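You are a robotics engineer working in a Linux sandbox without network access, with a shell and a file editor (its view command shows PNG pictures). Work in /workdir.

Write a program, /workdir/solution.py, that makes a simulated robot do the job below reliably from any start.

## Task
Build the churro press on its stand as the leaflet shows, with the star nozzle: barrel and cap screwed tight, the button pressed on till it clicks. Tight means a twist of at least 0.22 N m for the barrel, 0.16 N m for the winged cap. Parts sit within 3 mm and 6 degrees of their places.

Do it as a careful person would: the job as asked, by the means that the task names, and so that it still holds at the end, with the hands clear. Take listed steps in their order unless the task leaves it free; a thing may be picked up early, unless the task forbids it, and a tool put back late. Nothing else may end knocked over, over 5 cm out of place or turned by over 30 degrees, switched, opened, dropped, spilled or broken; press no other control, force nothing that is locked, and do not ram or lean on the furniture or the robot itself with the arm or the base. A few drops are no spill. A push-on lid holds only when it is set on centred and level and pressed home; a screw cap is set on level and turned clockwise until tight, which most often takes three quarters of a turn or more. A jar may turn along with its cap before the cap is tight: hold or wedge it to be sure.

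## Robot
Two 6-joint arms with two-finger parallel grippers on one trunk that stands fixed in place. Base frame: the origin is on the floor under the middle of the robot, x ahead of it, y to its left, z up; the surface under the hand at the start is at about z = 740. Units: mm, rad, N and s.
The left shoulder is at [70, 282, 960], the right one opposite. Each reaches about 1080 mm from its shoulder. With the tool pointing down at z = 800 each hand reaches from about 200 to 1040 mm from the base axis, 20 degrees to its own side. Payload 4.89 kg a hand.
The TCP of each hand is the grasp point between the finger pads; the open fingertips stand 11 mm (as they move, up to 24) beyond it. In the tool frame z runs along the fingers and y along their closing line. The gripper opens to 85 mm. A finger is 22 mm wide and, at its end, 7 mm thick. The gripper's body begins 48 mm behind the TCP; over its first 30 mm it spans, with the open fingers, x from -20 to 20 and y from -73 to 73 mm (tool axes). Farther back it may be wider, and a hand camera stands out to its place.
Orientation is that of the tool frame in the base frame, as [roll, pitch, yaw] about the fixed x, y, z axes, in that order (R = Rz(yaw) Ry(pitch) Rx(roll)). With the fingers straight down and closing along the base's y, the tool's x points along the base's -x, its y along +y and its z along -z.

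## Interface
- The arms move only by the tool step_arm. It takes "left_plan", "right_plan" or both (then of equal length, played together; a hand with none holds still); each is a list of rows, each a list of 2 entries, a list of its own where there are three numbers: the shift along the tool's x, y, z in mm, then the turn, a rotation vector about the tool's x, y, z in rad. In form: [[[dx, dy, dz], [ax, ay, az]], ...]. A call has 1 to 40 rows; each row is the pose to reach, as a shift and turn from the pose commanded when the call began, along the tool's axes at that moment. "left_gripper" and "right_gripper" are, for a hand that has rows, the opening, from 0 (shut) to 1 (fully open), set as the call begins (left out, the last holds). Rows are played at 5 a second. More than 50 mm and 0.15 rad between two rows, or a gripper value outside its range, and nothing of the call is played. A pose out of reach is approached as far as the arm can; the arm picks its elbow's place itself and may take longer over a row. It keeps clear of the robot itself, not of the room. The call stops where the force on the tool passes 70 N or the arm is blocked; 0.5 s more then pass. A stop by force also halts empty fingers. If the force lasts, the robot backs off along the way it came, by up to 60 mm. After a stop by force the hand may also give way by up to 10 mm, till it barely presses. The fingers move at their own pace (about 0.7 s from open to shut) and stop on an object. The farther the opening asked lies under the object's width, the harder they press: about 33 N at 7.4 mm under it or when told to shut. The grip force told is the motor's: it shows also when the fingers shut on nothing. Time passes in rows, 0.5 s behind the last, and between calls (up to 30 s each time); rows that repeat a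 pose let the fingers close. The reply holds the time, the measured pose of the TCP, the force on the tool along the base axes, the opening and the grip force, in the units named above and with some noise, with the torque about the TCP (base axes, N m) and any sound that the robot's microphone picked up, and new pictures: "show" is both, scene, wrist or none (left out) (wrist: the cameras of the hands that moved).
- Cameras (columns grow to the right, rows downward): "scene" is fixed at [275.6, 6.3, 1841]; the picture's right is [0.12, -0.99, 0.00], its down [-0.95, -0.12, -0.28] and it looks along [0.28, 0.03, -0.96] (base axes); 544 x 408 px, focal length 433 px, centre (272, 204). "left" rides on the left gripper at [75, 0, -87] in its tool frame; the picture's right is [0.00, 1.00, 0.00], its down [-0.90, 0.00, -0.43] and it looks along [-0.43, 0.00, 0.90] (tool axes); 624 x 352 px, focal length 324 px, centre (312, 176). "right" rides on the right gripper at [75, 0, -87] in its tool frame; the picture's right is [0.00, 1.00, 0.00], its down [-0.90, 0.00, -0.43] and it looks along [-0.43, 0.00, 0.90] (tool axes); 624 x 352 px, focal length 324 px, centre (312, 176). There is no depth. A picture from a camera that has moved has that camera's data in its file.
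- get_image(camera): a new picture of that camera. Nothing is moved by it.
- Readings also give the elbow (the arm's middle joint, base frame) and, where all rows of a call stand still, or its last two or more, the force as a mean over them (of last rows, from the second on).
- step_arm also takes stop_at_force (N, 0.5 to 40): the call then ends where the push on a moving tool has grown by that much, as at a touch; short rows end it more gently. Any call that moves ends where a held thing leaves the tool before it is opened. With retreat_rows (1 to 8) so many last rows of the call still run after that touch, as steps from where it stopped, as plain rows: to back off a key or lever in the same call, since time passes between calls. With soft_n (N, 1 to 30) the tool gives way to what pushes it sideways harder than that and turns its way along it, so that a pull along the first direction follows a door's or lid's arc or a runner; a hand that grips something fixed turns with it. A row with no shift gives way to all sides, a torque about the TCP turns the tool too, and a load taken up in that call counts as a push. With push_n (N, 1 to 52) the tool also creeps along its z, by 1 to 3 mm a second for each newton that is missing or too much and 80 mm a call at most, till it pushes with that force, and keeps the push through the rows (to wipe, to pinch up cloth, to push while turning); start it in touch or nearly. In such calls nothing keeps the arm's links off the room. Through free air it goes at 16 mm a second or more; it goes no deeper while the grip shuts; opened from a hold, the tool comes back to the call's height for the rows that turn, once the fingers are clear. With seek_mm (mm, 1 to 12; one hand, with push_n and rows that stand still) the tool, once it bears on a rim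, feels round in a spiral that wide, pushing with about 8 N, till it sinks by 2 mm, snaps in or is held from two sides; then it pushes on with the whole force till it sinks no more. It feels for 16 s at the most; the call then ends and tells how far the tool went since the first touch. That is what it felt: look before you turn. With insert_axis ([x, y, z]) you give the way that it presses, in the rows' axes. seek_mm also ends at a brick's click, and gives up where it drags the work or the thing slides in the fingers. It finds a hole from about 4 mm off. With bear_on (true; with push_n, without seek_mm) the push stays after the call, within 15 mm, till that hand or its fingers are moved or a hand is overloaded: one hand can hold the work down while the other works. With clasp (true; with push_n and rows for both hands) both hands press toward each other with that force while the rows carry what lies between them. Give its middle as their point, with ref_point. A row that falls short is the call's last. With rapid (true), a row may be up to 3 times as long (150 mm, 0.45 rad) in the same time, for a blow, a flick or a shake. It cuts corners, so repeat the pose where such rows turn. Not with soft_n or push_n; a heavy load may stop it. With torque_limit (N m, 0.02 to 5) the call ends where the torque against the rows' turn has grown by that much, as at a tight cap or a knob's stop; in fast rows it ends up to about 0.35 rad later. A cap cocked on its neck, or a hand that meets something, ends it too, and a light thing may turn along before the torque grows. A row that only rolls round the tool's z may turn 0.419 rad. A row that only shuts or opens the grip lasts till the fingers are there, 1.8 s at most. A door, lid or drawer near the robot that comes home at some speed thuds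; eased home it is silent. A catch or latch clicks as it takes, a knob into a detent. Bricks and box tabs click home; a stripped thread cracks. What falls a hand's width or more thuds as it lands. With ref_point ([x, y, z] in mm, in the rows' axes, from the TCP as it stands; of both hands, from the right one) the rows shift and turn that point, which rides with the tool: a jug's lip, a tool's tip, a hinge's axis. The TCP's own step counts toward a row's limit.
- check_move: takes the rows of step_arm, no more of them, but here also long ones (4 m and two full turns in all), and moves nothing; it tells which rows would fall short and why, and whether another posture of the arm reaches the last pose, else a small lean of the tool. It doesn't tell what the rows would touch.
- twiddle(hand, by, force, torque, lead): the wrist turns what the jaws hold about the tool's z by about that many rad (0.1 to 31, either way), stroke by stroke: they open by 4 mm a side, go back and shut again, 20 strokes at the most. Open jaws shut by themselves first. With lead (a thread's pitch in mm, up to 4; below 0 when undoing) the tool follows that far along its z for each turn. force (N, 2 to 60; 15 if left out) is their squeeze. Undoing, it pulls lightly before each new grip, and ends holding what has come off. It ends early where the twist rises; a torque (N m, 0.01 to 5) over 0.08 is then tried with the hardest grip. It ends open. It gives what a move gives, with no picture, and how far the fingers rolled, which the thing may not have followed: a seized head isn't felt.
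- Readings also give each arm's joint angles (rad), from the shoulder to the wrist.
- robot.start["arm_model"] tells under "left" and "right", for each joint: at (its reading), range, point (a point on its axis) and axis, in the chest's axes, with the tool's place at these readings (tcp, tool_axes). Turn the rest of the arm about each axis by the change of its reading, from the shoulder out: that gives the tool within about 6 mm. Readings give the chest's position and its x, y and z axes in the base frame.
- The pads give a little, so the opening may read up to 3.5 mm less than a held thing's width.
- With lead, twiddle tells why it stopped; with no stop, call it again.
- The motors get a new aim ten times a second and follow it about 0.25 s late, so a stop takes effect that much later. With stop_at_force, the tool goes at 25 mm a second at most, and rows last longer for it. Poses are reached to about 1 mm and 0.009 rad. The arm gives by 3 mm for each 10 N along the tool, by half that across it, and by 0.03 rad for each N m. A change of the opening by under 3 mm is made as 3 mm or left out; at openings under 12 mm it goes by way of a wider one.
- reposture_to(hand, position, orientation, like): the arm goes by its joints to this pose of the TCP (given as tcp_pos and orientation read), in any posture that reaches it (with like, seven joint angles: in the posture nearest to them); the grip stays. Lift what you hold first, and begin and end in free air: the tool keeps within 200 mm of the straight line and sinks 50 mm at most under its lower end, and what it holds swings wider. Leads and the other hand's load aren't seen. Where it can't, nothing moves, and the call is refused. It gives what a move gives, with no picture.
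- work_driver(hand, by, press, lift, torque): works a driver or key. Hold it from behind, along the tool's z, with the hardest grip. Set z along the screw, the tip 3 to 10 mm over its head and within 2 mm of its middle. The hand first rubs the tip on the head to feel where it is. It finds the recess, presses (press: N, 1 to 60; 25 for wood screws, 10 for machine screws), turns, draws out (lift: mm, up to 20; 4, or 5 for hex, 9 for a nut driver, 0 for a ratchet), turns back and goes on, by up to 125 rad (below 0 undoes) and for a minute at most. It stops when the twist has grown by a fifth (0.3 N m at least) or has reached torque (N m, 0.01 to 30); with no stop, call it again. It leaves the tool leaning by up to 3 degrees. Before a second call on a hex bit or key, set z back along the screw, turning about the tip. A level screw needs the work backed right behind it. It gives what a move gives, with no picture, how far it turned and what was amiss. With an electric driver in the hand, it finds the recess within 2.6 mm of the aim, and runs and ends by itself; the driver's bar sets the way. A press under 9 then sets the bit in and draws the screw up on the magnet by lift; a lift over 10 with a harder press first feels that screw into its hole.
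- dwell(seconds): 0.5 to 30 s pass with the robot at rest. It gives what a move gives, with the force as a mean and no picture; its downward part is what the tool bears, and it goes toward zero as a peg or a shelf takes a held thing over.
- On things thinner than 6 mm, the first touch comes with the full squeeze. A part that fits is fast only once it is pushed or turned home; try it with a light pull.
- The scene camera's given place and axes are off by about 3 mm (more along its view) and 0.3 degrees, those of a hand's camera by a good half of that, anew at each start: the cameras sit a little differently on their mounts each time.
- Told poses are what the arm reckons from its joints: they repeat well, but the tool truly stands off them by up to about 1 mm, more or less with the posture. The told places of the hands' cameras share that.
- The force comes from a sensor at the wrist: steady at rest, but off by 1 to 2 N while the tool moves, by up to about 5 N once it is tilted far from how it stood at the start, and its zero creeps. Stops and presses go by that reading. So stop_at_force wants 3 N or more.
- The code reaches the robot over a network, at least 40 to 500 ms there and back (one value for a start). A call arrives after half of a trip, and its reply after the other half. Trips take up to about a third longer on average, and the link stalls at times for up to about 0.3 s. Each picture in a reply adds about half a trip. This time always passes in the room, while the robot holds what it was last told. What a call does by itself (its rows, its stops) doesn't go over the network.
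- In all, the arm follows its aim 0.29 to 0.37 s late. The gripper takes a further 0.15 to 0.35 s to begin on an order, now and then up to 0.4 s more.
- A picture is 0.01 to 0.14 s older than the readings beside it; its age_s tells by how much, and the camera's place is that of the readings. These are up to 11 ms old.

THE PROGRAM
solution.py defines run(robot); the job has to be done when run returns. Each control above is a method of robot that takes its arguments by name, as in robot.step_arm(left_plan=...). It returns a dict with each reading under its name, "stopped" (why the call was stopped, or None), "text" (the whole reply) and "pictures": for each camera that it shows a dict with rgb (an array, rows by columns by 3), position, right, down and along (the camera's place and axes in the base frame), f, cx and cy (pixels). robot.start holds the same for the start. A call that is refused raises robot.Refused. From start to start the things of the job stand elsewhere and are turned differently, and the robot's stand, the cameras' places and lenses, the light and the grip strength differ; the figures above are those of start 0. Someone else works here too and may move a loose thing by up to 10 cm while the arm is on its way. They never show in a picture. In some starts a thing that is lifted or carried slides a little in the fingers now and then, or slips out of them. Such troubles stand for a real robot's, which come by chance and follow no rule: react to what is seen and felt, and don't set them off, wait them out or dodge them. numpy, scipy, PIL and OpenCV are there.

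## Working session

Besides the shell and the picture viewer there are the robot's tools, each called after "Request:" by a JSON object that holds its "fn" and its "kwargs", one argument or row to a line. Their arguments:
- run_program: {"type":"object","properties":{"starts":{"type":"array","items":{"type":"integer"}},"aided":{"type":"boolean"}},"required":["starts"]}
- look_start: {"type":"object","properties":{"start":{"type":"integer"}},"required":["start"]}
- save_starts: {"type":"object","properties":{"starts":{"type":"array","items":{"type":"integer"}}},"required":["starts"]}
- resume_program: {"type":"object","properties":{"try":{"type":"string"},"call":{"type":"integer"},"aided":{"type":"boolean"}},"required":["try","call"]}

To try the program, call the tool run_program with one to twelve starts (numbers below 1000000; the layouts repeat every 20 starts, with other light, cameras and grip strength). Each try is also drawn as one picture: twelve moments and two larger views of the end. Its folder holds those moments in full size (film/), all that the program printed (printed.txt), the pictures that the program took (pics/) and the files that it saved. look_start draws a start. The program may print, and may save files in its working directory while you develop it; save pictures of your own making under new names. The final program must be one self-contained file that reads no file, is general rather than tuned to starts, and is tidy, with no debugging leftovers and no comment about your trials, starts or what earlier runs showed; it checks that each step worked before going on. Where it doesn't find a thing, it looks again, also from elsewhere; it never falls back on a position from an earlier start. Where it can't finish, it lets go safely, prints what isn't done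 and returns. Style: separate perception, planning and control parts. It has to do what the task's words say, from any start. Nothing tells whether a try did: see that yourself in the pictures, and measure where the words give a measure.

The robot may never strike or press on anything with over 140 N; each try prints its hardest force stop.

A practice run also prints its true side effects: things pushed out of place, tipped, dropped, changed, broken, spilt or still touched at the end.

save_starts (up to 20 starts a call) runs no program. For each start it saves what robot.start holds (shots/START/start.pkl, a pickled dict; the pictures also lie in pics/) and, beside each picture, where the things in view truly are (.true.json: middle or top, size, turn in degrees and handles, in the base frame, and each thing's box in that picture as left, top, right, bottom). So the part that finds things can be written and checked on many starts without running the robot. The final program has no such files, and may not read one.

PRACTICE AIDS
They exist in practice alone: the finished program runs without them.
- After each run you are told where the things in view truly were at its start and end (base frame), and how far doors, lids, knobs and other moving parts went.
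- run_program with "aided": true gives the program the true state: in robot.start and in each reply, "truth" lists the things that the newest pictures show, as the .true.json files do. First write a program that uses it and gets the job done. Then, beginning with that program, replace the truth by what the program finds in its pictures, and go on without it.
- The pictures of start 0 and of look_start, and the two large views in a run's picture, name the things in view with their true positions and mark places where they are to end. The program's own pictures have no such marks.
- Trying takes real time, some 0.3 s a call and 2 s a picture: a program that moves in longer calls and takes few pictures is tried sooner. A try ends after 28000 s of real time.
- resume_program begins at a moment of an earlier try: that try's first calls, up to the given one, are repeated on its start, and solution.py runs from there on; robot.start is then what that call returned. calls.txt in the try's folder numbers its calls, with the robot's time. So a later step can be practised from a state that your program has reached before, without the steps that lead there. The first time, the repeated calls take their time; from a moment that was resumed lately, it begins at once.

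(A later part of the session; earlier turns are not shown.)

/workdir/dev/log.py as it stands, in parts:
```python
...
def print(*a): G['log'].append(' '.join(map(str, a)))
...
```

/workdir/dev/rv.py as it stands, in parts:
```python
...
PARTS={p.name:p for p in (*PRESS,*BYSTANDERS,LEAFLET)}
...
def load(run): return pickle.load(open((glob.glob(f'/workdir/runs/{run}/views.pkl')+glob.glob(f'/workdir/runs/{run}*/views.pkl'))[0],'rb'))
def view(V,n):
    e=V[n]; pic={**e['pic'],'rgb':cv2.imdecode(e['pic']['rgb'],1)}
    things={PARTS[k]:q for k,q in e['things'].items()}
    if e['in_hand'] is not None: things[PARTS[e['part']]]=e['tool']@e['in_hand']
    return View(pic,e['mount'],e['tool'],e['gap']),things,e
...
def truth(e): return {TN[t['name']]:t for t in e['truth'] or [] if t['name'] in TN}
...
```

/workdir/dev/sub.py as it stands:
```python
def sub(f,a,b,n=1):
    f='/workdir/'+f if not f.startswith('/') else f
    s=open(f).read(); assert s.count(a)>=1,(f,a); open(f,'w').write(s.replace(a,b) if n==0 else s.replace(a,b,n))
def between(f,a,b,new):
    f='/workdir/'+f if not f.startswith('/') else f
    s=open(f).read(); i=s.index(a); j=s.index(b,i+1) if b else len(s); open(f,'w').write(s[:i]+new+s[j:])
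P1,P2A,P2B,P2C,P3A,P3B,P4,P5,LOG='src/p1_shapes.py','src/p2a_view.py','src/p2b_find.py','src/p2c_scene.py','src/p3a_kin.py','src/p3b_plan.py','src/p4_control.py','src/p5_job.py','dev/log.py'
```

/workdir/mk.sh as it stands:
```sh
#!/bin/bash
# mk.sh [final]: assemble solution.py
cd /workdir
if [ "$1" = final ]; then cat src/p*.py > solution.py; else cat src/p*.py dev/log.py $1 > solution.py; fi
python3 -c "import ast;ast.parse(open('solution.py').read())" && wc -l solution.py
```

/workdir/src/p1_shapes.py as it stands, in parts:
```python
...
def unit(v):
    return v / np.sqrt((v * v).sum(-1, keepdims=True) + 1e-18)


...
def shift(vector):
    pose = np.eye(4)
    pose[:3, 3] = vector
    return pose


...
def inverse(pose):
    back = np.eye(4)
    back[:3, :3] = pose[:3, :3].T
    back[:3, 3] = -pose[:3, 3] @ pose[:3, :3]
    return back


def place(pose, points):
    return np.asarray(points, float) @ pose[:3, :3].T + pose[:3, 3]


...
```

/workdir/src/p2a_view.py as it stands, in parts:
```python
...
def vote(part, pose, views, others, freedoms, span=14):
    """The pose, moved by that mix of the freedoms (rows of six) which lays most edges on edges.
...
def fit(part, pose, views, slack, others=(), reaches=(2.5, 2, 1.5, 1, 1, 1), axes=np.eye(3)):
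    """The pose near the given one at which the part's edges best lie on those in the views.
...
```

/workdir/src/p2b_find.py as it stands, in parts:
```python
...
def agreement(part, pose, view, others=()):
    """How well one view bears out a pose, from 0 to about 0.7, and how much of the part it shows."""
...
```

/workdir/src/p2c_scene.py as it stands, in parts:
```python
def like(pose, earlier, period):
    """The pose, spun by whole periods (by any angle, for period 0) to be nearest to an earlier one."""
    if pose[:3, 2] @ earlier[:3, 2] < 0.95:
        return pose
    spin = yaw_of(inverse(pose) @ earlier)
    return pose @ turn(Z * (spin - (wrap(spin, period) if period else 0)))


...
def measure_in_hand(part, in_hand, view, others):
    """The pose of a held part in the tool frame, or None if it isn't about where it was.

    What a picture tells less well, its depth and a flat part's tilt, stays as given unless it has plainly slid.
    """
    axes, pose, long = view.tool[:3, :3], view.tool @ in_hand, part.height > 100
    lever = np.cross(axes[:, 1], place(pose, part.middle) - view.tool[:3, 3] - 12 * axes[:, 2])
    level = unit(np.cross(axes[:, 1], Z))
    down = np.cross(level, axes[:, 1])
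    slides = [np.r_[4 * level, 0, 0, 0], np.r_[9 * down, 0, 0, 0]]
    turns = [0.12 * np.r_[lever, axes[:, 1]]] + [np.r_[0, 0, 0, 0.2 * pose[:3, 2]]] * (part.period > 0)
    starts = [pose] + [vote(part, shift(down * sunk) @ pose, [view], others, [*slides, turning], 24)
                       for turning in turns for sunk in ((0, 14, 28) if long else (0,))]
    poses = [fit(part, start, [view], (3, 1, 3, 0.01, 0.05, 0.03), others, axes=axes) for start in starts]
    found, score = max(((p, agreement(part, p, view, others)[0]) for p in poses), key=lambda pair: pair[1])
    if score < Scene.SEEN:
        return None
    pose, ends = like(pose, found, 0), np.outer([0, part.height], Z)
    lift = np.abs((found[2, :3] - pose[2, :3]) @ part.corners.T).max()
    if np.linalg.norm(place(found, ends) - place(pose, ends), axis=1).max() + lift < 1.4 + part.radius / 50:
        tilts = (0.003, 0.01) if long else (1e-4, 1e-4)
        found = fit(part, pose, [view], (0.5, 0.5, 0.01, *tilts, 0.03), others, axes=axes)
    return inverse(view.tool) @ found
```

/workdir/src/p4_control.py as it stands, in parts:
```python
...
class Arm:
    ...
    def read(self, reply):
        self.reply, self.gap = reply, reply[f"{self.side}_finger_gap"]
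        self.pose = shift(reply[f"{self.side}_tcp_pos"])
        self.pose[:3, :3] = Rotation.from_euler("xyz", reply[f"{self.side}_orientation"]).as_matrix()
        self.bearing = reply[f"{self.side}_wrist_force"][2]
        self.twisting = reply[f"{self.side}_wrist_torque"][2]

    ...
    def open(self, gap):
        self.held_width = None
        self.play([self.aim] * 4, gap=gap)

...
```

```bash
cd /workdir && cat > /tmp/e.py <<'EOF'
exec(open('/workdir/dev/sub.py').read())
sub(P2C,"down = np.cross(level, axes[:, 1])","down = np.cross(axes[:, 1], level)")
EOF
python3 /tmp/e.py; cat > dev/t13.py <<'EOF'
exec(open('/workdir/dev/rv.py').read())
import re,os
def both(part,in_hand,view,others):
    axes, pose, long = view.tool[:3, :3], view.tool @ in_hand, part.height > 100
    lever = np.cross(axes[:, 1], place(pose, part.middle) - view.tool[:3, 3] - 12 * axes[:, 2])
    level = unit(np.cross(axes[:, 1], Z)); down = np.cross(axes[:, 1], level)
    slides = [np.r_[4 * level, 0, 0, 0], np.r_[9 * down, 0, 0, 0]]
    turns = [0.12 * np.r_[lever, axes[:, 1]]] + [np.r_[0, 0, 0, 0.2 * pose[:3, 2]]] * (part.period > 0)
    starts = [pose] + [vote(part, shift(down * sunk) @ pose, [view], others, [*slides, turning], 24) for turning in turns for sunk in ((0, 14, 28) if long else (0,))]
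    poses = [fit(part, start, [view], (3, 1, 3, 0.01, 0.05, 0.03), others, axes=axes) for start in starts]
    found, score = max(((p, agreement(part, p, view, others)[0]) for p in poses), key=lambda pair: pair[1])
    pose=like(pose, found, 0); tilts = (0.003, 0.01) if long else (1e-4, 1e-4)
    st = fit(part, pose, [view], (0.5, 0.5, 0.01, *tilts, 0.03), others, axes=axes)
    return found,score,st,agreement(part,st,view,others)[0]
R=[]
for d in sorted(glob.glob('/workdir/runs/027*')+glob.glob('/workdir/runs/028*')+glob.glob('/workdir/runs/032*')):
    run=os.path.basename(d); V=load(run); last=None
    for n in sorted(V)[:75]:
        if V[n]['in_hand'] is None or V[n]['part']=='stand': last=None; continue
        v,T,e=view(V,n); part=PARTS[e['part']]; t=truth(e).get(part)
        if not t: continue
        prior=e['in_hand'] if last is None else last
        f,sf,s,ss=both(part,prior,v,[(p,q) for p,q in T.items() if p is not part])
        ef,es,ep=[place(p,part.middle)-t['centre'] for p in (f,s,v.tool@prior)]
        last=inverse(v.tool)@(f if sf>ss+0.05 else s)
        R.append((run,n,part.name,sf,ss,ef,es,ep,np.linalg.norm(ef-ep)))
pickle.dump(R,open('/workdir/tmp/ih.pkl','wb'))
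print(len(R))
for r in R:
    if r[8]>1.6 or r[3]>r[4]+0.05 or max(r[3],r[4])<0.25: print(r[0][1:],r[1],r[2][-7:],'free %.2f st %.2f'%r[3:5],'F' if r[3]>r[4]+0.05 else 's',r[5].round(1),r[6].round(1))
EOF
python3 dev/t13.py
```

```text
606
27_start1 12 le ring free 0.58 st 0.14 F [-0.1 -0.5  0.2] [-0.  -0.4  4. ]
27_start1 17  nozzle free 0.56 st 0.39 F [-1.1 -0.2 -0.3] [-1.6 -0.1  0. ]
27_start1 19  nozzle free 0.62 st 0.56 F [-1.3 -0.3  0.3] [-0.8 -0.3 -0.4]
27_start1 23 seal free 0.28 st 0.23 F [ 0.8 -0.1 -1.5] [ 0.4 -0.3 -1. ]
27_start1 30 barrel free 0.54 st 0.44 F [ 1.5 -1.   5.9] [-0.5  0.4  0.4]
27_start1 46 ged cap free 0.45 st 0.37 F [-0.1 -0.7 -1.6] [-0.2 -0.3 -0.8]
27_start1 60  handle free 0.53 st 0.47 F [0.  0.1 0. ] [-0.1  0.1  0.5]
27_start1 66 button free 0.56 st 0.51 F [-0.2 -0.1  0.3] [ 0.1  0.1 -0.2]
27_start2 11 le ring free 0.64 st 0.55 F [-0.   0.2  0.9] [0.2 0.  0.5]
27_start2 17  nozzle free 0.55 st 0.50 F [ 0.2 -0.5  0.4] [ 0.4 -0.5  0.1]
27_start2 19  nozzle free 0.59 st 0.54 F [-0.6  0.2  1.1] [-0.2  0.2  0.5]
27_start2 23 seal free 0.27 st 0.08 F [-0.2  0.6  0.1] [-1.2 -0.2 -0.5]
27_start2 29 barrel free 0.36 st 0.33 s [  1.6  -1.9 -21.2] [0.4 0.1 0.3]
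27_start2 30 barrel free 0.57 st 0.52 s [-0.2  0.6  2.4] [-0.4  0.1  0.8]
27_start2 47 ged cap free 0.56 st 0.50 F [-0.2 -0.1 -0.5] [-0.3 -0.3 -0.2]
27_start2 57 button free 0.51 st 0.45 F [0.3 0.2 0.5] [ 0.7  0.1 -0.3]
27_start2 61 button free 0.56 st 0.51 F [0.3 0.5 0.1] [ 0.6  0.5 -0.3]
27_start3 13 le ring free 0.64 st 0.57 F [-0.7  0.3  0.8] [-0.4  0.3  0.4]
27_start3 17  nozzle free 0.55 st 0.45 F [-0.2 -0.1 -0.3] [-0.6  0.1  0.1]
27_start3 19  nozzle free 0.63 st 0.53 F [-0.8  0.8  0.9] [-0.3  0.6 -0.1]
27_start3 23 seal free 0.36 st 0.28 F [-0.  -0.5  0. ] [ 0.1 -0.5 -0.6]
27_start3 28 seal free 0.30 st 0.23 F [-0.8 -0.1  0.4] [-0.2 -0.2 -1.2]
27_start3 29 seal free 0.48 st 0.40 F [-0.1 -0.1 -0.6] [-0.5 -0.   0.2]
27_start3 44 plunger free 0.56 st 0.44 F [ 1.6 -1.1 -1.2] [ 0.6 -0.6 12.7]
27_start3 49 plunger free 0.55 st 0.43 F [-0.3 -0.7 -0.1] [ 0.2 -0.7  2.1]
27_start3 55 ged cap free 0.62 st 0.46 F [ 0.6 -0.3 -0.8] [ 0.6 -0.9 -0.1]
27_start3 68 button free 0.54 st 0.46 F [-0.2 -0.4  1. ] [ 0.2 -0.5  0.4]
27_start3 69 button free 0.56 st 0.34 F [ 0.2 -1.1  0.8] [-0.5 -1.5  2.5]
27_start4 17 le ring free 0.61 st 0.14 F [0.3 0.5 0.4] [0.2 0.4 4.7]
27_start4 22  nozzle free 0.62 st 0.43 F [ 0.2  0.2 -0.1] [ 0.   0.1 -0.1]
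27_start4 28 seal free 0.42 st 0.34 F [ 0.2  0.  -0.5] [ 0.  -0.1 -0.9]
27_start4 35 barrel free 0.45 st 0.39 F [ 0.1  0.4 -0.4] [-0.3 -0.2  0.1]
27_start4 39 barrel free 0.47 st 0.40 F [ 0.4  0.2 -1.6] [ 0.   0.4 -0.4]
27_start4 58 plunger free 0.54 st 0.54 s [-0.8  0.   1.5] [ 0.1 -0.2 -0.5]
27_start4 60 plunger free 0.55 st 0.55 s [-0.6  0.3  1.4] [ 0.3  0.  -0.7]
27_start4 61 plunger free 0.46 st 0.37 F [ 0.4  0.3 -2.8] [-0.8  0.5  1.7]
27_start4 64 plunger free 0.54 st 0.51 s [ 0.4 -0.2 -0.5] [ 0.1 -0.1 -2.4]
27_start4 65 plunger free 0.45 st 0.19 F [ 1.4  0.2 -6. ] [-2.5  0.8 -0. ]
27_start5 18  nozzle free 0.62 st 0.44 F [ 0.3  0.  -0.6] [-0.   0.1 -0.2]
27_start5 23 seal free 0.38 st 0.30 F [0.2 0.3 0.6] [0.1 0.1 0. ]
27_start5 24 seal free 0.52 st 0.45 F [-0.5 -0.1 -0. ] [-0.6 -0.   0.3]
27_start5 29 barrel free 0.38 st 0.37 s [-1.   1.2 -0.6] [ 0.  -0.4 -0.3]
27_start5 30 barrel free 0.46 st 0.41 F [ 0.1  0.6 -0.8] [-0.2 -0.2 -0.4]
27_start5 33 barrel free 0.36 st 0.26 F [ 0.2  0.2 -1.7] [-0.1  0.  -1. ]
27_start5 40 plunger free 0.46 st 0.45 s [ 1.1  1.1 -2. ] [ 0.4  0.6 -0.5]
27_start5 45 ged cap free 0.44 st 0.38 F [ 0.7  0.3 -1.8] [ 0.5  0.  -1.2]
27_start5 51  handle free 0.50 st 0.40 F [-0.7 -0.3 -0.6] [-0.9 -0.3 -0.1]
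27_start6 14 le ring free 0.60 st 0.54 F [-0.5  0.5  0.2] [-0.2  0.5 -0.1]
27_start6 19  nozzle free 0.58 st 0.52 F [-0.1  0.4 -0. ] [ 0.1  0.4 -0.3]
27_start6 21  nozzle free 0.63 st 0.56 F [-0.1 -0.2  1.4] [ 0.4 -0.2  0.7]
27_start6 25 seal free 0.40 st 0.28 F [ 0.8  0.3 -0.1] [ 0.3  0.  -0.1]
28_start10 14 le ring free 0.60 st 0.52 F [-0.4 -0.3  0.8] [-0.1 -0.2  0.4]
28_start10 18  nozzle free 0.60 st 0.48 F [0.2 0.1 0.1] [ 0.3  0.1 -0. ]
28_start10 20  nozzle free 0.64 st 0.57 F [-0.  -0.2  0.6] [ 0.4  0.  -0.1]
28_start10 30 barrel free 0.42 st 0.22 F [1.  0.3 0.3] [1.4 0.5 0.3]
28_start10 47 ged cap free 0.52 st 0.39 F [ 0.8  0.2 -1. ] [ 0.5  0.3 -0.2]
28_start10 52  handle free 0.51 st 0.43 F [ 0.7  0.  -0.8] [ 0.5  0.2 -0.2]
28_start11 21  nozzle free 0.64 st 0.46 F [ 0.  -0.1 -0.5] [-0.2 -0.2 -0.2]
28_start11 23  nozzle free 0.65 st 0.57 F [-0.8  0.5  0.1] [-0.3  0.5 -0.7]
28_start11 37 barrel free 0.36 st 0.31 F [  0.9  -0.6 -13.7] [ 0.9 -0.3  0.1]
28_start12 12 le ring free 0.58 st 0.47 F [-0.8  0.2  1. ] [-0.3  0.1  0.4]
28_start12 17  nozzle free 0.57 st 0.46 F [-0.3 -0.1  0.4] [-0.3 -0.   0.2]
28_start12 19  nozzle free 0.63 st 0.55 F [-1.1  0.3  0.6] [-0.5  0.2 -0.2]
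28_start12 23 seal free 0.28 st 0.08 F [ 0.  -0.4  0.9] [-0.7 -1.  -1.5]
28_start12 24 seal free 0.43 st 0.36 F [-0.2 -0.3  1.7] [ 0.3 -0.3  1. ]
28_start12 30 barrel free 0.57 st 0.48 F [ 0.5 -0.  -0.7] [ 0.1  0.7 -0.5]
28_start12 46 ged cap free 0.50 st 0.39 F [-0.4  1.2 -1.1] [-0.4  0.7 -0.4]
28_start12 52  handle free 0.55 st 0.49 F [-0.9  0.1 -0.9] [-0.9 -0.2 -0.5]
28_start4 16 le ring free 0.64 st 0.14 F [-0.5  0.4  0.2] [-0.6  0.4  5. ]
28_start4 23  nozzle free 0.61 st 0.48 F [-0.2 -0.  -0.3] [-0.3 -0.  -0.2]
28_start4 25  nozzle free 0.65 st 0.59 F [-0.6 -0.2  0.8] [-0.2 -0.3  0.2]
28_start4 30 seal free 0.44 st 0.38 F [0.5 0.1 0.3] [ 0.7  0.1 -0.1]
28_start4 36 barrel free 0.47 st 0.38 F [ 0.3  0.4 -1. ] [-0.2 -0.2 -0.5]
28_start4 46 plunger free 0.51 st 0.47 s [ 0.8 -0.1 -1.7] [ 0.1 -0.2 -0.2]
28_start4 47 plunger free 0.42 st 0.41 s [ 1.1  0.4 -1.9] [ 0.2  0.3 -0.6]
28_start4 57  handle free 0.44 st 0.37 F [-0.3  0.3 -0.2] [-0.3  0.4  0.2]
28_start6 12 le ring free 0.56 st 0.48 F [0.4 0.1 0.3] [ 0.7  0.  -0.2]
28_start6 17  nozzle free 0.60 st 0.52 F [ 0.4  0.3 -0.1] [ 0.6  0.4 -0.3]
28_start6 19  nozzle free 0.67 st 0.61 F [-0.3 -0.4  1.1] [ 0.1 -0.4  0.5]
28_start6 39 barrel free 0.51 st 0.33 F [ 1.1 -0.5  1.9] [ 0.  -0.3  0.5]
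28_start7 12 le ring free 0.58 st 0.13 F [-0.7 -0.1 -0.1] [-0.7 -0.2  3.3]
28_start7 17  nozzle free 0.53 st 0.41 F [ 0.2 -0.3  0.5] [ 0.1 -0.3  0.7]
28_start7 19  nozzle free 0.64 st 0.57 F [-1.  -0.1  0.5] [-0.5 -0.1 -0.3]
28_start8 11 le ring free 0.64 st 0.17 F [0.2 0.3 0.2] [-0.6  1.   3.1]
28_start8 17  nozzle free 0.60 st 0.43 F [ 0.1 -0.1  0.2] [-0.1  0.   0.4]
28_start8 36 barrel free 0.37 st 0.24 F [-0.4 -0.1 -0.2] [-2.7 -0.1  0.6]
28_start8 37 barrel free 0.35 st 0.26 F [-0.4 -0.4 -1.5] [-0.3 -0.3 -1. ]
28_start8 40 barrel free 0.40 st 0.29 F [ 0.2  0.4 -1.9] [ 0.   0.5 -1.1]
28_start8 52 ged cap free 0.49 st 0.44 F [-0.1 -0.7 -1.9] [-0.3 -1.1 -1.3]
28_start8 58  handle free 0.59 st 0.48 F [ 0.2 -0.7 -1. ] [ 0.1 -0.5 -0.5]
28_start8 59  handle free 0.60 st 0.27 F [-0.5 -0.2 -0.5] [-0.2 -0.5  1.9]
28_start9 23  nozzle free 0.56 st 0.46 F [ 0.5  0.4 -0.2] [ 0.5  0.4 -0.2]
28_start9 27  nozzle free 0.59 st 0.41 F [-0.3  0.2 -1.5] [-0.8 -0.6 -0.8]
28_start9 31  nozzle free 0.60 st 0.44 F [-0.8  0.1 -1.1] [-1.4 -0.3 -0.5]
28_start9 37 seal free 0.36 st 0.25 F [ 0.2 -0.1 -0.3] [ 0.  -0.2 -0.6]
28_start9 47 barrel free 0.39 st 0.31 F [ 0.5  0.1 -0.1] [0.5 0.  0.1]
28_start9 51 barrel free 0.48 st 0.41 F [-0.3 -0.3 -1.9] [-0.7 -0.3 -0.5]
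28_start9 63 ged cap free 0.50 st 0.41 F [-1.1  0.8 -1.1] [-1.1  0.3 -0.4]
28_start9 69  handle free 0.61 st 0.48 F [-1.2 -0.3 -1.4] [-1.3 -0.5 -0.8]
28_start9 70  handle free 0.57 st 0.25 F [-0.5  0.  -1.5] [-0.4  0.4  1. ]
32_start13 12 le ring free 0.63 st 0.57 F [-0.6  0.3 -0.1] [-0.3  0.1 -0.4]
32_start13 19  nozzle free 0.63 st 0.52 F [-0.2  0.5  0.7] [0.  0.4 0.1]
32_start13 23 seal free 0.29 st 0.14 F [-0.1  0.1 -0.5] [-0.6 -0.1 -1.1]
32_start13 31 barrel free 0.53 st 0.41 F [ 0.1  0.2 -0.1] [-0.5  0.3  0. ]
32_start13 32 barrel free 0.52 st 0.44 F [-0.7 -0.5 -1.3] [-0.5 -0.3 -0.4]
32_start13 53 ged cap free 0.52 st 0.45 F [ 0.   0.2 -1.4] [-0.3  0.2 -1. ]
32_start13 62  handle free 0.63 st 0.57 F [ 0.2 -0.4 -0.5] [ 0.  -0.4 -0.1]
32_start13 68 button free 0.54 st 0.48 F [0.1 0.2 0.5] [ 0.5  0.2 -0.2]
32_start13 72 button free 0.56 st 0.49 F [0.6 0.1 0.5] [ 1.   0.1 -0.2]
32_start13 76 button free 0.57 st 0.49 F [0.5 0.1 0.6] [ 1.   0.2 -0.4]
32_start14 21  nozzle free 0.57 st 0.36 F [-0.2  0.4 -0.4] [-0.6  0.5  0.3]
32_start14 23  nozzle free 0.63 st 0.54 F [-0.5  0.  -0.5] [-0.   0.  -1.3]
32_start14 33 barrel free 0.48 st 0.25 F [0.5 0.9 0.2] [-0.2 -0.4  0.7]
32_start14 37 barrel free 0.44 st 0.29 F [ 0.4  0.8 -0.2] [-0.1 -0.3  0. ]
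32_start14 41 barrel free 0.52 st 0.43 F [-0.3  0.2 -1.9] [-0.6  0.3 -1.1]
32_start14 47 plunger free 0.54 st 0.33 F [ 0.9  0.4 -1. ] [-1.8  0.  -0. ]
32_start14 49 plunger free 0.45 st 0.33 F [-1.6  0.9 -0.7] [-3.3  1.2  1.9]
32_start14 50 plunger free 0.49 st 0.44 s [ 0.5  0.  -2.2] [-2.  -0.3 -2. ]
32_start14 51 plunger free 0.55 st 0.32 F [ 0.   0.2 -1.4] [-2.1  0.7  1.6]
32_start14 54 plunger free 0.54 st 0.46 F [-0.2  0.1 -0.1] [-0.8  0.1  2.6]
32_start14 55 plunger free 0.53 st 0.37 F [ 1.   0.2 -0.1] [0.6 0.1 2.5]
32_start14 56 plunger free 0.58 st 0.43 F [-0.2 -0.  -0.5] [-0.3 -0.   2.1]
32_start14 61 plunger free 0.50 st 0.44 F [ 0.1  0.3 -0.8] [-0.6  0.2 -0.5]
32_start14 69 ged cap free 0.47 st 0.36 F [ 0.2  0.1 -2.1] [-0.4  0.3 -1.1]
32_start14 75  handle free 0.59 st 0.54 F [-0.2  0.2 -0.9] [-0.2  0.3 -0.6]
32_start15 17  nozzle free 0.60 st 0.48 F [ 0.9 -0.2  0.1] [ 0.8 -0.2  0.3]
32_start15 23 seal free 0.36 st 0.29 F [ 1.   0.5 -1.2] [ 0.5  0.3 -0.6]
32_start15 25 seal free 0.49 st 0.42 F [ 0.4 -0.5 -0.8] [ 0.6 -0.5 -1.1]
32_start15 52  handle free 0.54 st 0.47 F [-0.2  0.1  0.2] [-0.3  0.2  0.5]
32_start16 12 le ring free 0.50 st 0.43 F [-0.2  0.5 -0.1] [ 0.1  0.3 -0.5]
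32_start16 19  nozzle free 0.52 st 0.45 F [-0.9  0.1  0.2] [-0.4 -0.1 -0.8]
32_start16 30 barrel free 0.48 st 0.43 F [0.9 0.6 1.5] [-0.5 -0.2  0. ]
32_start16 33 barrel free 0.43 st 0.36 F [ 0.4  0.2 -1.9] [ 0.2  0.2 -1.3]
32_start16 39 plunger free 0.43 st 0.40 s [ 1.9 -1.6 -2.9] [ 0.4 -0.5 -0.6]
32_start16 40 plunger free 0.39 st 0.33 F [ 0.4 -0.1 -4.4] [0.  0.3 3.4]
32_start16 45 ged cap free 0.49 st 0.39 F [ 0.6  0.8 -1.9] [ 0.1 -0.7 -0.7]
32_start16 49 ged cap free 0.48 st 0.38 F [ 0.  -0.1 -1.1] [-0.3 -0.6 -0.2]
32_start16 55  handle free 0.49 st 0.40 F [-0.3  0.2 -0.6] [-0.4  0.4 -0. ]
32_start17 17  nozzle free 0.56 st 0.43 F [0.  0.9 0.3] [-0.1  0.9  0.3]
32_start17 19  nozzle free 0.59 st 0.52 F [-0.7  0.2  1.1] [-0.2  0.2  0.3]
32_start17 29 barrel free 0.38 st 0.19 F [0.2 0.8 0. ] [-0.8 -0.4  0.6]
32_start17 33 barrel free 0.38 st 0.32 F [ 0.1  0.6 -2. ] [-0.1  0.6 -1.4]
32_start17 50 plunger free 0.20 st 0.11 F [-1.5 -1.  -0.8] [ 0.   0.3 -1.5]
32_start17 51 plunger free 0.47 st 0.32 F [ 0.8  0.  -1.7] [-1.2 -1.7 -1.4]
32_start17 56 ged cap free 0.44 st 0.38 F [ 0.   0.2 -1.4] [-0.4 -0.5 -0.5]
32_start17 62  handle free 0.57 st 0.44 F [-0.   0.5 -0.9] [-0.4  0.5 -0.1]
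32_start18 11 le ring free 0.66 st 0.59 F [0.2 0.8 0.4] [ 0.4  0.6 -0. ]
32_start18 12 le ring free 0.60 st 0.12 F [1.2 1.3 0.8] [1.2 1.2 4.9]
32_start18 17  nozzle free 0.61 st 0.49 F [0.1 0.8 0.6] [0.1 0.9 0.4]
32_start18 19  nozzle free 0.66 st 0.61 F [0.6 1.1 0.3] [ 1.   1.  -0.2]
32_start18 23 seal free 0.31 st 0.24 F [ 0.4  1.6 -0.6] [-0.1  1.4 -0.3]
32_start18 30 barrel free 0.53 st 0.34 F [0.5 0.3 3.1] [-1.1  0.4 -0.3]
32_start18 33 barrel free 0.36 st 0.30 F [ 0.  -0.3 -0.8] [-0.1 -0.3  0.2]
32_start18 40 plunger free 0.14 st 0.07 F [-0.4  0.8 -5.3] [ 5.6  1.5 14.3]
32_start18 41 plunger free 0.14 st 0.13 s [  3.7   0.5 -22.9] [-0.3  0.8 -5.3]
32_start18 42 plunger free 0.17 st 0.17 s [ 0.4  0.4 -5.9] [ 0.2  0.4 -5.6]
32_start18 43 plunger free 0.18 st 0.17 s [-0.1 -0.3 -6.8] [-0.5 -0.3 -6.1]
32_start18 44 plunger free 0.29 st 0.15 F [ 3.3 -0.  -5.6] [-0.3 -0.4 -5.5]
32_start18 47 plunger free 0.36 st 0.34 s [ 1.6  0.3 -2.7] [ 0.4  0.  -0.6]
32_start18 48 plunger free 0.37 st 0.32 s [ 1.   0.4 -2.5] [ 0.2 -0.  -0.7]
32_start18 53 ged cap free 0.47 st 0.42 F [ 1.3  1.6 -0.9] [ 1.   1.3 -0.4]
32_start18 60  handle free 0.58 st 0.48 F [-0.4 -0.3 -0.8] [-0.5 -0.1 -0.2]
32_start19 17  nozzle free 0.60 st 0.52 F [-0.3 -1.   0.7] [-0.1 -0.9  0.4]
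32_start19 19  nozzle free 0.64 st 0.58 F [-0.5 -0.7  1.4] [-0.1 -0.7  0.7]
32_start19 24 seal free 0.37 st 0.29 F [ 0.5 -0.5 -0.3] [ 0.6 -0.5 -0.7]
32_start19 29 barrel free 0.52 st 0.48 s [ 1.  -1.1 -1.2] [ 0.2 -0.1  0.3]
32_start19 30 barrel free 0.60 st 0.54 F [0.2 0.3 1.8] [-0.2  0.6  0.2]
32_start19 33 barrel free 0.47 st 0.39 F [ 0.7  0.9 -0.5] [ 0.5  0.8 -0.1]
32_start19 45 ged cap free 0.54 st 0.49 F [ 0.4  0.7 -1.2] [ 0.2  0.5 -0.8]
32_start19 51  handle free 0.54 st 0.48 F [ 0.4 -0.1 -0.5] [ 0.4 -0.2 -0. ]
32_start19 57 button free 0.54 st 0.47 F [0.2 0.3 0.6] [0.5 0.3 0.2]
32_start6 12 le ring free 0.56 st 0.49 F [ 0.5 -0.3  0.2] [ 0.8 -0.4 -0.2]
32_start6 17  nozzle free 0.60 st 0.53 F [-0.2  0.3  0.4] [-0.1  0.3  0.3]
32_start6 19  nozzle free 0.57 st 0.52 F [-0.5 -0.2  0.6] [-0.  -0.2 -0.1]
32_start6 25 seal free 0.56 st 0.50 F [ 0.7 -0.1  0.3] [ 1.  -0.1 -0.2]
32_start6 29 barrel free 0.28 st 0.23 s [ -0.3  -0.4 -13.3] [ 0.4 -0.3  0.7]
32_start6 30 barrel free 0.49 st 0.33 F [ 1.1 -0.4  3.4] [ 0.4 -0.3  0.7]
32_start6 45 ged cap free 0.37 st 0.31 F [ 2.4 -0.  -0.7] [ 1.8 -0.1 -0.2]
32_start6 50 ged cap free 0.46 st 0.41 F [ 0.8 -0.3 -0.3] [ 0.7 -0.6  0.1]
32_start6 61 button free 0.54 st 0.48 F [ 0.6 -0.7  0.6] [ 0.9 -0.6  0.1]
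32_start7 16 le ring free 0.58 st 0.48 F [-0.3 -0.2  0.7] [ 0.1 -0.4  0.1]
32_start7 21  nozzle free 0.57 st 0.48 F [0.2 0.1 0.2] [0.2 0.1 0.1]
32_start7 23  nozzle free 0.64 st 0.54 F [-0.2  0.4  0.7] [ 0.5  0.4 -0.3]
32_start7 27 seal free 0.24 st 0.22 s [ 0.4  0.2 -1.5] [ 0.1 -0.1 -1.2]
32_start7 58 barrel free 0.47 st 0.03 F [0.1 0.2 0.2] [ 0.4  0.5 16.2]
```

```bash
cd /workdir && ./mk.sh && wc -l src/*.py solution.py && cat src/p1_shapes.py
```

```text
1866 solution.py
   341 src/p1_shapes.py
   206 src/p2a_view.py
   164 src/p2b_find.py
   169 src/p2c_scene.py
    81 src/p3a_kin.py
   325 src/p3b_plan.py
   127 src/p4_control.py
   357 src/p5_job.py
  1866 solution.py
  3636 total
"""Build the churro press on its stand, in the order of the leaflet.

Units are mm, rad, N and N m. A pose is a 4 x 4 matrix. The frame of a part has its origin in
the middle of the part's underside and its z pointing up, as the part sits in the finished press.

The file has five sections: shapes, perception, planning, control and the job itself.
"""
from contextlib import suppress
from dataclasses import dataclass
from functools import lru_cache
from itertools import islice, product

import cv2
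import numpy as np
from scipy import ndimage
from scipy.spatial.transform import Rotation

# ======================================================================================
# Shapes: poses, solids, and the models of the parts and of the hand
# ======================================================================================

X, Y, Z = np.eye(3)
DEG = np.pi / 180
TABLE_GUESS = 740.0


def unit(v):
    return v / np.sqrt((v * v).sum(-1, keepdims=True) + 1e-18)


def wrap(angle, period=2 * np.pi):
    return (angle + period / 2) % period - period / 2


def turn(rotvec):
    """The pose that turns about the origin by a rotation vector."""
    pose = np.eye(4)
    pose[:3, :3] = cv2.Rodrigues(np.asarray(rotvec, float))[0]
    return pose


def shift(vector):
    pose = np.eye(4)
    pose[:3, 3] = vector
    return pose


def frame(origin, y_axis, z_axis):
    return np.vstack([np.column_stack([np.cross(y_axis, z_axis), y_axis, z_axis, origin]), [0, 0, 0, 1]])


def inverse(pose):
    back = np.eye(4)
    back[:3, :3] = pose[:3, :3].T
    back[:3, 3] = -pose[:3, 3] @ pose[:3, :3]
    return back


def place(pose, points):
    return np.asarray(points, float) @ pose[:3, :3].T + pose[:3, 3]


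def rotvec_of(pose):
    return Rotation.from_matrix(pose[:3, :3]).as_rotvec()


def yaw_of(pose):
    return np.arctan2(pose[1, 0], pose[0, 0])


def tilt_of(pose):
    return np.arccos(np.clip(pose[2, 2], -1, 1))


def upright(position, yaw=0.0):
    return shift(position) @ turn(Z * yaw)


def raised(pose, height):
    return shift(Z * height) @ pose


def nudged(pose, step, pivot):
    """The pose shifted by step[:3] and turned by step[3:] about the pivot."""
    return shift(pivot + step[:3]) @ turn(step[3:]) @ shift(-pivot) @ pose


def line_samples(a, b, spacing):
    """Points along a line that keep off its ends, with the line's direction at each."""
    count = max(1, int(np.linalg.norm(b - a) / spacing))
    points = a + np.outer((np.arange(count) + 0.5) / count, b - a)
    return points, np.tile(unit(b - a), (count, 1))


def side_and_ends(side, z, low, high):
    """Signed distance from a drawn-out outline, given the distance from that outline."""
    ends = np.maximum(low - z, z - high)
    return np.where((side > 0) & (ends > 0), np.hypot(side, ends), np.maximum(side, ends))


def nonzero(values):
    return np.where(np.abs(values) < 1e-9, 1e-9, values)


class Round:
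    """A cylinder along z or, with another top radius, a cut cone."""

    def __init__(self, radius, low, high, colour=None, top_radius=None):
        self.radii = (radius, radius if top_radius is None else top_radius)
        self.slope = (self.radii[1] - radius) / (high - low)
        self.low, self.high, self.colour = low, high, colour
        self.corners = np.vstack([self.rim(end, 24)[0] for end in (0, 1)])

    def rim(self, end, count):
        a = np.arange(count) * 2 * np.pi / count
        r, z = self.radii[end], (self.low, self.high)[end]
        return (np.column_stack([r * np.cos(a), r * np.sin(a), np.full(count, z)]),
                np.column_stack([-np.sin(a), np.cos(a), np.zeros(count)]))

    def distance(self, p):
        side = np.hypot(p[..., 0], p[..., 1]) - np.interp(p[..., 2], (self.low, self.high), self.radii)
        return side_and_ends(side, p[..., 2], self.low, self.high)

    def side_crossings(self, p, way):
        """How far along each ray it meets the side, were that endless."""
        radius, growth = self.radii[0] + self.slope * (p[:, 2] - self.low), self.slope * way[:, 2]
        a = nonzero(way[:, 0] ** 2 + way[:, 1] ** 2 - growth ** 2)
        b = (p[:, :2] * way[:, :2]).sum(1) - radius * growth
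        root = np.sqrt(np.maximum(b ** 2 - a * (p[:, 0] ** 2 + p[:, 1] ** 2 - radius ** 2), 0))
        return np.column_stack([(-b - root) / a, (-b + root) / a])

    def edges(self, spacing):
        return [self.rim(end, max(16, int(2 * np.pi * self.radii[end] / spacing))) for end in (0, 1)]

    def outline(self, eye, spacing):
        """The two lines along which the side turns away from an eye."""
        reach, radius = np.hypot(eye[0], eye[1]), self.radii[0]
        if reach < radius + 1 or self.slope:
            return []
        angles = np.arctan2(eye[1], eye[0]) + np.array([-1, 1]) * np.arccos(radius / reach)
        feet = radius * np.column_stack([np.cos(angles), np.sin(angles), [0, 0]])
        return [line_samples(f + self.low * Z, f + self.high * Z, spacing) for f in feet]


class Prism:
    """A convex, anticlockwise polygon drawn out along z."""

    def __init__(self, outline, low, high, colour=None):
        self.base = np.column_stack([outline, np.zeros(len(outline))])
        self.low, self.high, self.colour = low, high, colour
        self.normals = unit(np.cross(np.roll(self.base, -1, 0) - self.base, Z))
        self.offsets = (self.normals * self.base).sum(1)
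        self.corners = np.vstack([self.base + low * Z, self.base + high * Z])

    def distance(self, p):
        return side_and_ends((p @ self.normals.T - self.offsets).max(-1), p[..., 2], self.low, self.high)

    def side_crossings(self, p, way):
        """How far along each ray it enters and leaves the sides, were they endless."""
        closing = nonzero(way @ self.normals.T)
        steps = (self.offsets - p @ self.normals.T) / closing
        return np.column_stack([np.where(closing < 0, steps, -1e6).max(1), np.where(closing > 0, steps, 1e6).min(1)])

    def edges(self, spacing):
        low, high = np.split(self.corners, 2)
        pairs = [*zip(low, np.roll(low, 1, 0)), *zip(high, np.roll(high, 1, 0)), *zip(low, high)]
        return [line_samples(a, b, spacing) for a, b in pairs]

    def outline(self, eye, spacing):
        return []


def polygon(sides, across_flats, low, high, colour=None, phase=0.0):
    """A regular prism, one flat of which faces along x."""
    a = phase + (np.arange(sides) + 0.5) * 2 * np.pi / sides
    radius = across_flats / 2 / np.cos(np.pi / sides)
    return Prism(radius * np.column_stack([np.cos(a), np.sin(a)]), low, high, colour)


def block(length, width, low, high, colour=None, middle=(0, 0)):
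    signs = np.array([[1, 1], [-1, 1], [-1, -1], [1, -1]])
    return Prism(signs * [length / 2, width / 2] + middle, low, high, colour)


class Part:
    """A rigid thing: solids less holes. It is looked for by the colour of its first solid.

    `period` is the turn about z after which it looks the same (0 for a round thing). `tips` are
    the turns, besides none, after which it can rest on a level surface.
    """

    def __init__(self, name, solids, holes=(), period=0.0, tips=(), spacing=3.0):
        self.name, self.solids, self.holes = name, solids, holes
        self.period, self.spacing = period, spacing
        self.corners = np.vstack([s.corners for s in solids])
        self.key_corners = np.vstack([s.corners for s in solids if s.colour == solids[0].colour])
        self.middle = (self.corners.min(0) + self.corners.max(0)) / 2
        self.radius = np.linalg.norm(self.corners - self.middle, axis=1).max()
        self.height = self.corners[:, 2].max()
        self.levels = np.unique([(s.low, s.high) for s in (*solids, *holes)])
        self.rests = [turn(t) for t in (np.zeros(3), *tips)]
        self.edge_points, self.edge_directions = self.on_surface(lambda s: s.edges(spacing))
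        self.skin, self.skin_colours = self.skin_samples()

    def resting(self, pose, level=0.0):
        """The pose, raised or lowered until the part's lowest point lies at the level."""
        return raised(pose, level - place(pose, self.corners)[:, 2].min())

    def distance(self, p):
        """Signed distance of points in the part's frame from its surface."""
        d = np.min([s.distance(p) for s in self.solids], 0)
        for hole in self.holes:
            d = np.maximum(d, -hole.distance(p))
        return d

    def on_surface(self, samples_of):
        """Samples of every solid and hole, without those that are buried or cut away."""
        points, directions = [np.empty((0, 3))], [np.empty((0, 3))]
        for shape in (*self.solids, *self.holes):
            rivals = self.holes if shape in self.holes else (*self.solids, *self.holes)
            for p, d in samples_of(shape):
                probe = np.column_stack([p[:, :2], np.clip(p[:, 2], shape.low + 0.05, shape.high - 0.05)])
                keep = np.ones(len(p), bool)
                for rival in rivals:
                    keep &= rival.distance(probe) > -0.01 if rival is not shape else True
                points.append(p[keep])
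                directions.append(d[keep])
        points, directions = np.vstack(points), np.vstack(directions)
        once = np.unique(points.round(2), axis=0, return_index=True)[1]
        return points[once], directions[once]

    def skin_samples(self, per_solid=120):
        """Points strewn over the outer surface, with the colour at each."""
        random = np.random.default_rng(0)
        points, colours = [], []
        for solid in self.solids:
            p = random.uniform(solid.corners.min(0) - 1, solid.corners.max(0) + 1, (60000, 3))
            depth = solid.distance(p)
            p = p[(depth > 0) & (depth < 0.3) & (self.distance(p) > 0)]
            for hole in self.holes:
                p = p[hole.distance(p) > 1]
            points.append(p[:per_solid])
            colours += [solid.colour] * len(points[-1])
        return np.vstack(points), np.array(colours)

    def edges_from(self, eye):
        """Points and directions of all edges and outlines, hidden or not, for an eye."""
        points, directions = self.on_surface(lambda s: s.outline(eye, self.spacing))
        return np.vstack([self.edge_points, points]), np.vstack([self.edge_directions, directions])

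    def hides(self, points, eye):
        """Whether the part lies between each point and the eye, all in the part's frame."""
        way, length = unit(eye - points), np.linalg.norm(eye - points, axis=1)[:, None]
        steps = [s.side_crossings(points, way) for s in (*self.solids, *self.holes)]
        steps.append((self.levels - points[:, 2:]) / nonzero(way[:, 2:]))
        steps = np.sort(np.clip(np.hstack(steps), 0, length), 1)
        halfway = (steps[:, 1:] + steps[:, :-1]) / 2
        depth = self.distance(points[:, None] + way[:, None] * halfway[..., None])
        return (depth < -0.05).any(1)


ON_SIDE, OVER = Y * np.pi / 2, Y * np.pi


def nozzle(name, colour, holes, period):
    return Part(name, [Round(23, 0, 10, colour)], holes, period, tips=[ON_SIDE], spacing=2.5)


STAND = Part("stand", [Round(70, 13, 16, "black", 66), Round(70, 0, 13, "black"), polygon(6, 70.3, 16, 26, "black")],
             [polygon(6, 57, 16, 24.5), polygon(6, 60, 24.5, 26)], period=60 * DEG, spacing=4.0)
RING = Part("nozzle ring", [polygon(6, 56, 0, 28, "red")], [Round(24, 4, 28), Round(15, 0, 4)],
            period=60 * DEG, tips=[OVER, ON_SIDE])
STAR = nozzle("star nozzle", "yellow", [polygon(3, 9.8, 0, 10, phase=a) for a in (0, np.pi)], 60 * DEG)
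SEAL = Part("seal", [Round(23, 0, 5, "white")], [Round(17.5, 0, 5)])
BARREL = Part("barrel", [Round(23.5, 101.5, 107.5, "red"), Round(23.5, 0, 101.5, "steel"), Round(23.5, 107.5, 129, "steel")],
              [Round(20.7, 0, 129)], tips=[ON_SIDE, OVER], spacing=4.0)
PLUNGER = Part("plunger", [Round(19.8, 0, 15, "black"), Round(6, 15, 168, "mirror"), Round(4, 168, 191.7, "mirror"),
                           Round(4, 191.7, 193.2, "mirror", 2.8)], tips=[Y * 95 * DEG])
CAP = Part("winged cap", [Round(27.5, 0, 17.7, "red"), block(115.6, 15.6, 10.3, 16.1, "red")],
           [Round(6.5, 13.5, 17.7), Round(24, 0, 13.5)], period=np.pi, tips=[OVER, X * np.pi / 2])
HANDLE = Part("wooden handle", [block(103.3, 23.6, 0, 15.8, "wood")], [Round(4.7, 0, 15.8)],
              period=np.pi, tips=[X * np.pi / 2])
BUTTON = Part("button", [Round(12, 0, 12.3, "black"), Round(12, 12.3, 16, "black", 8)], [Round(4.3, 0, 10)],
              tips=[OVER, ON_SIDE], spacing=1.5)
SEAL_REST = Part("seal rest", [block(68, 12, 0, 12, "wood")], period=np.pi)
ROUND_NOZZLE = nozzle("round nozzle", "green", [Round(6, 0, 10)], 0.0)
SQUARE_NOZZLE = nozzle("square nozzle", "blue", [polygon(4, 11, 0, 10)], 90 * DEG)

# The leaflet is a board that leans back; its origin is the dark disc of its view from above.
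LEAFLET = Part("leaflet", [Round(34, 0, 0.1, "black"), block(420, 300, -2, 0, "white", middle=(-126, 103))],
               period=2 * np.pi, spacing=8.0)
LEAFLET.rests = [turn(X * 60 * DEG)]

PRESS = (STAND, RING, STAR, SEAL, BARREL, PLUNGER, CAP, HANDLE, BUTTON)
BYSTANDERS = (SEAL_REST, ROUND_NOZZLE, SQUARE_NOZZLE)
# Height of each part's underside over the table in the finished press.
SEAT = {STAND: 0, RING: 16, STAR: 20, SEAL: 30, BARREL: 35, PLUNGER: 35, CAP: 153, HANDLE: 203, BUTTON: 219}
# The part whose axis each one is centred on as it goes in.
GOES_ON = {RING: STAND, STAR: RING, SEAL: RING, BARREL: RING, PLUNGER: BARREL, CAP: BARREL, HANDLE: PLUNGER, BUTTON: PLUNGER}
KEYED = (RING, CAP, HANDLE)  # the parts whose turn about that axis matters

FULL_GAP = 85.0
PALM = 48.0  # the gripper's body begins this far behind the TCP


def fingertip(gap):
    """How far the fingertips, which move on an arc, stand beyond the TCP."""
    return np.sqrt(57.15 ** 2 - (gap / 2 - 4.9) ** 2) - 32.5


def finger_pieces(gap):
    """Convex pieces of the fingers and their links, each as 8 corners in the tool frame."""
    tip, face = fingertip(gap), gap / 2
    sections = [  # half width along x, then the (y, z) corners
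        (11, [(face, tip), (face + 7.5, tip), (face + 7.5, tip - 38), (face, tip - 38)]),
        (11, [(face + 7, tip - 6), (face + 14, tip - 6), (face + 14, tip - 42), (face + 7, tip - 42)]),
        (15, [(face + 1, tip - 38), (face + 32, tip - 42), (face + 32, tip - 56), (face + 1, tip - 52)]),
        (20, [(face + 1, tip - 42), (face + 14, tip - 46), (24, -84), (4, -70)]),
        (9, [(face + 18, tip - 44), (face + 32, tip - 44), (68, tip - 100), (40, tip - 100)])]
    return [np.array([(x, side * y, z) for x in (-half, half) for y, z in corners])
            for side in (-1, 1) for half, corners in sections]


def body_pieces():
    """The gripper's body and the camera, in the same form as the finger pieces."""
    sections = [((-20, 20), [(-24, -PALM), (24, -PALM), (43, -100), (-43, -100)]),
                ((62, 99), [(-19, -80), (19, -80), (19, -116), (-19, -116)])]
    return [np.array([(x, y, z) for x in xs for y, z in corners]) for xs, corners in sections]


class FingerEdges:
    """The sharp, straight edges of the open fingers, which their camera always sees."""
    middle, radius = np.zeros(3), 0.0
    LINES = [((11, 49.42, -25.2), (11, 49.42, 6.9)), ((11, 44.29, -25.2), (11, 44.29, 6.9)),
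             ((11, 44.8, -26.19), (11, 48.9, -26.19)), ((11, 44.8, 7.86), (11, 48.9, 7.86)),
             ((-11, 42.81, -14.2), (-11, 42.81, 3.9))]

    def edges_from(self, eye):
        lines = [np.array(line) * [1, side, 1] for line in self.LINES for side in (-1, 1)]
        samples = [line_samples(a, b, np.linalg.norm(b - a) / 16.5) for a, b in lines]
        return tuple(np.vstack(column) for column in zip(*samples))
```

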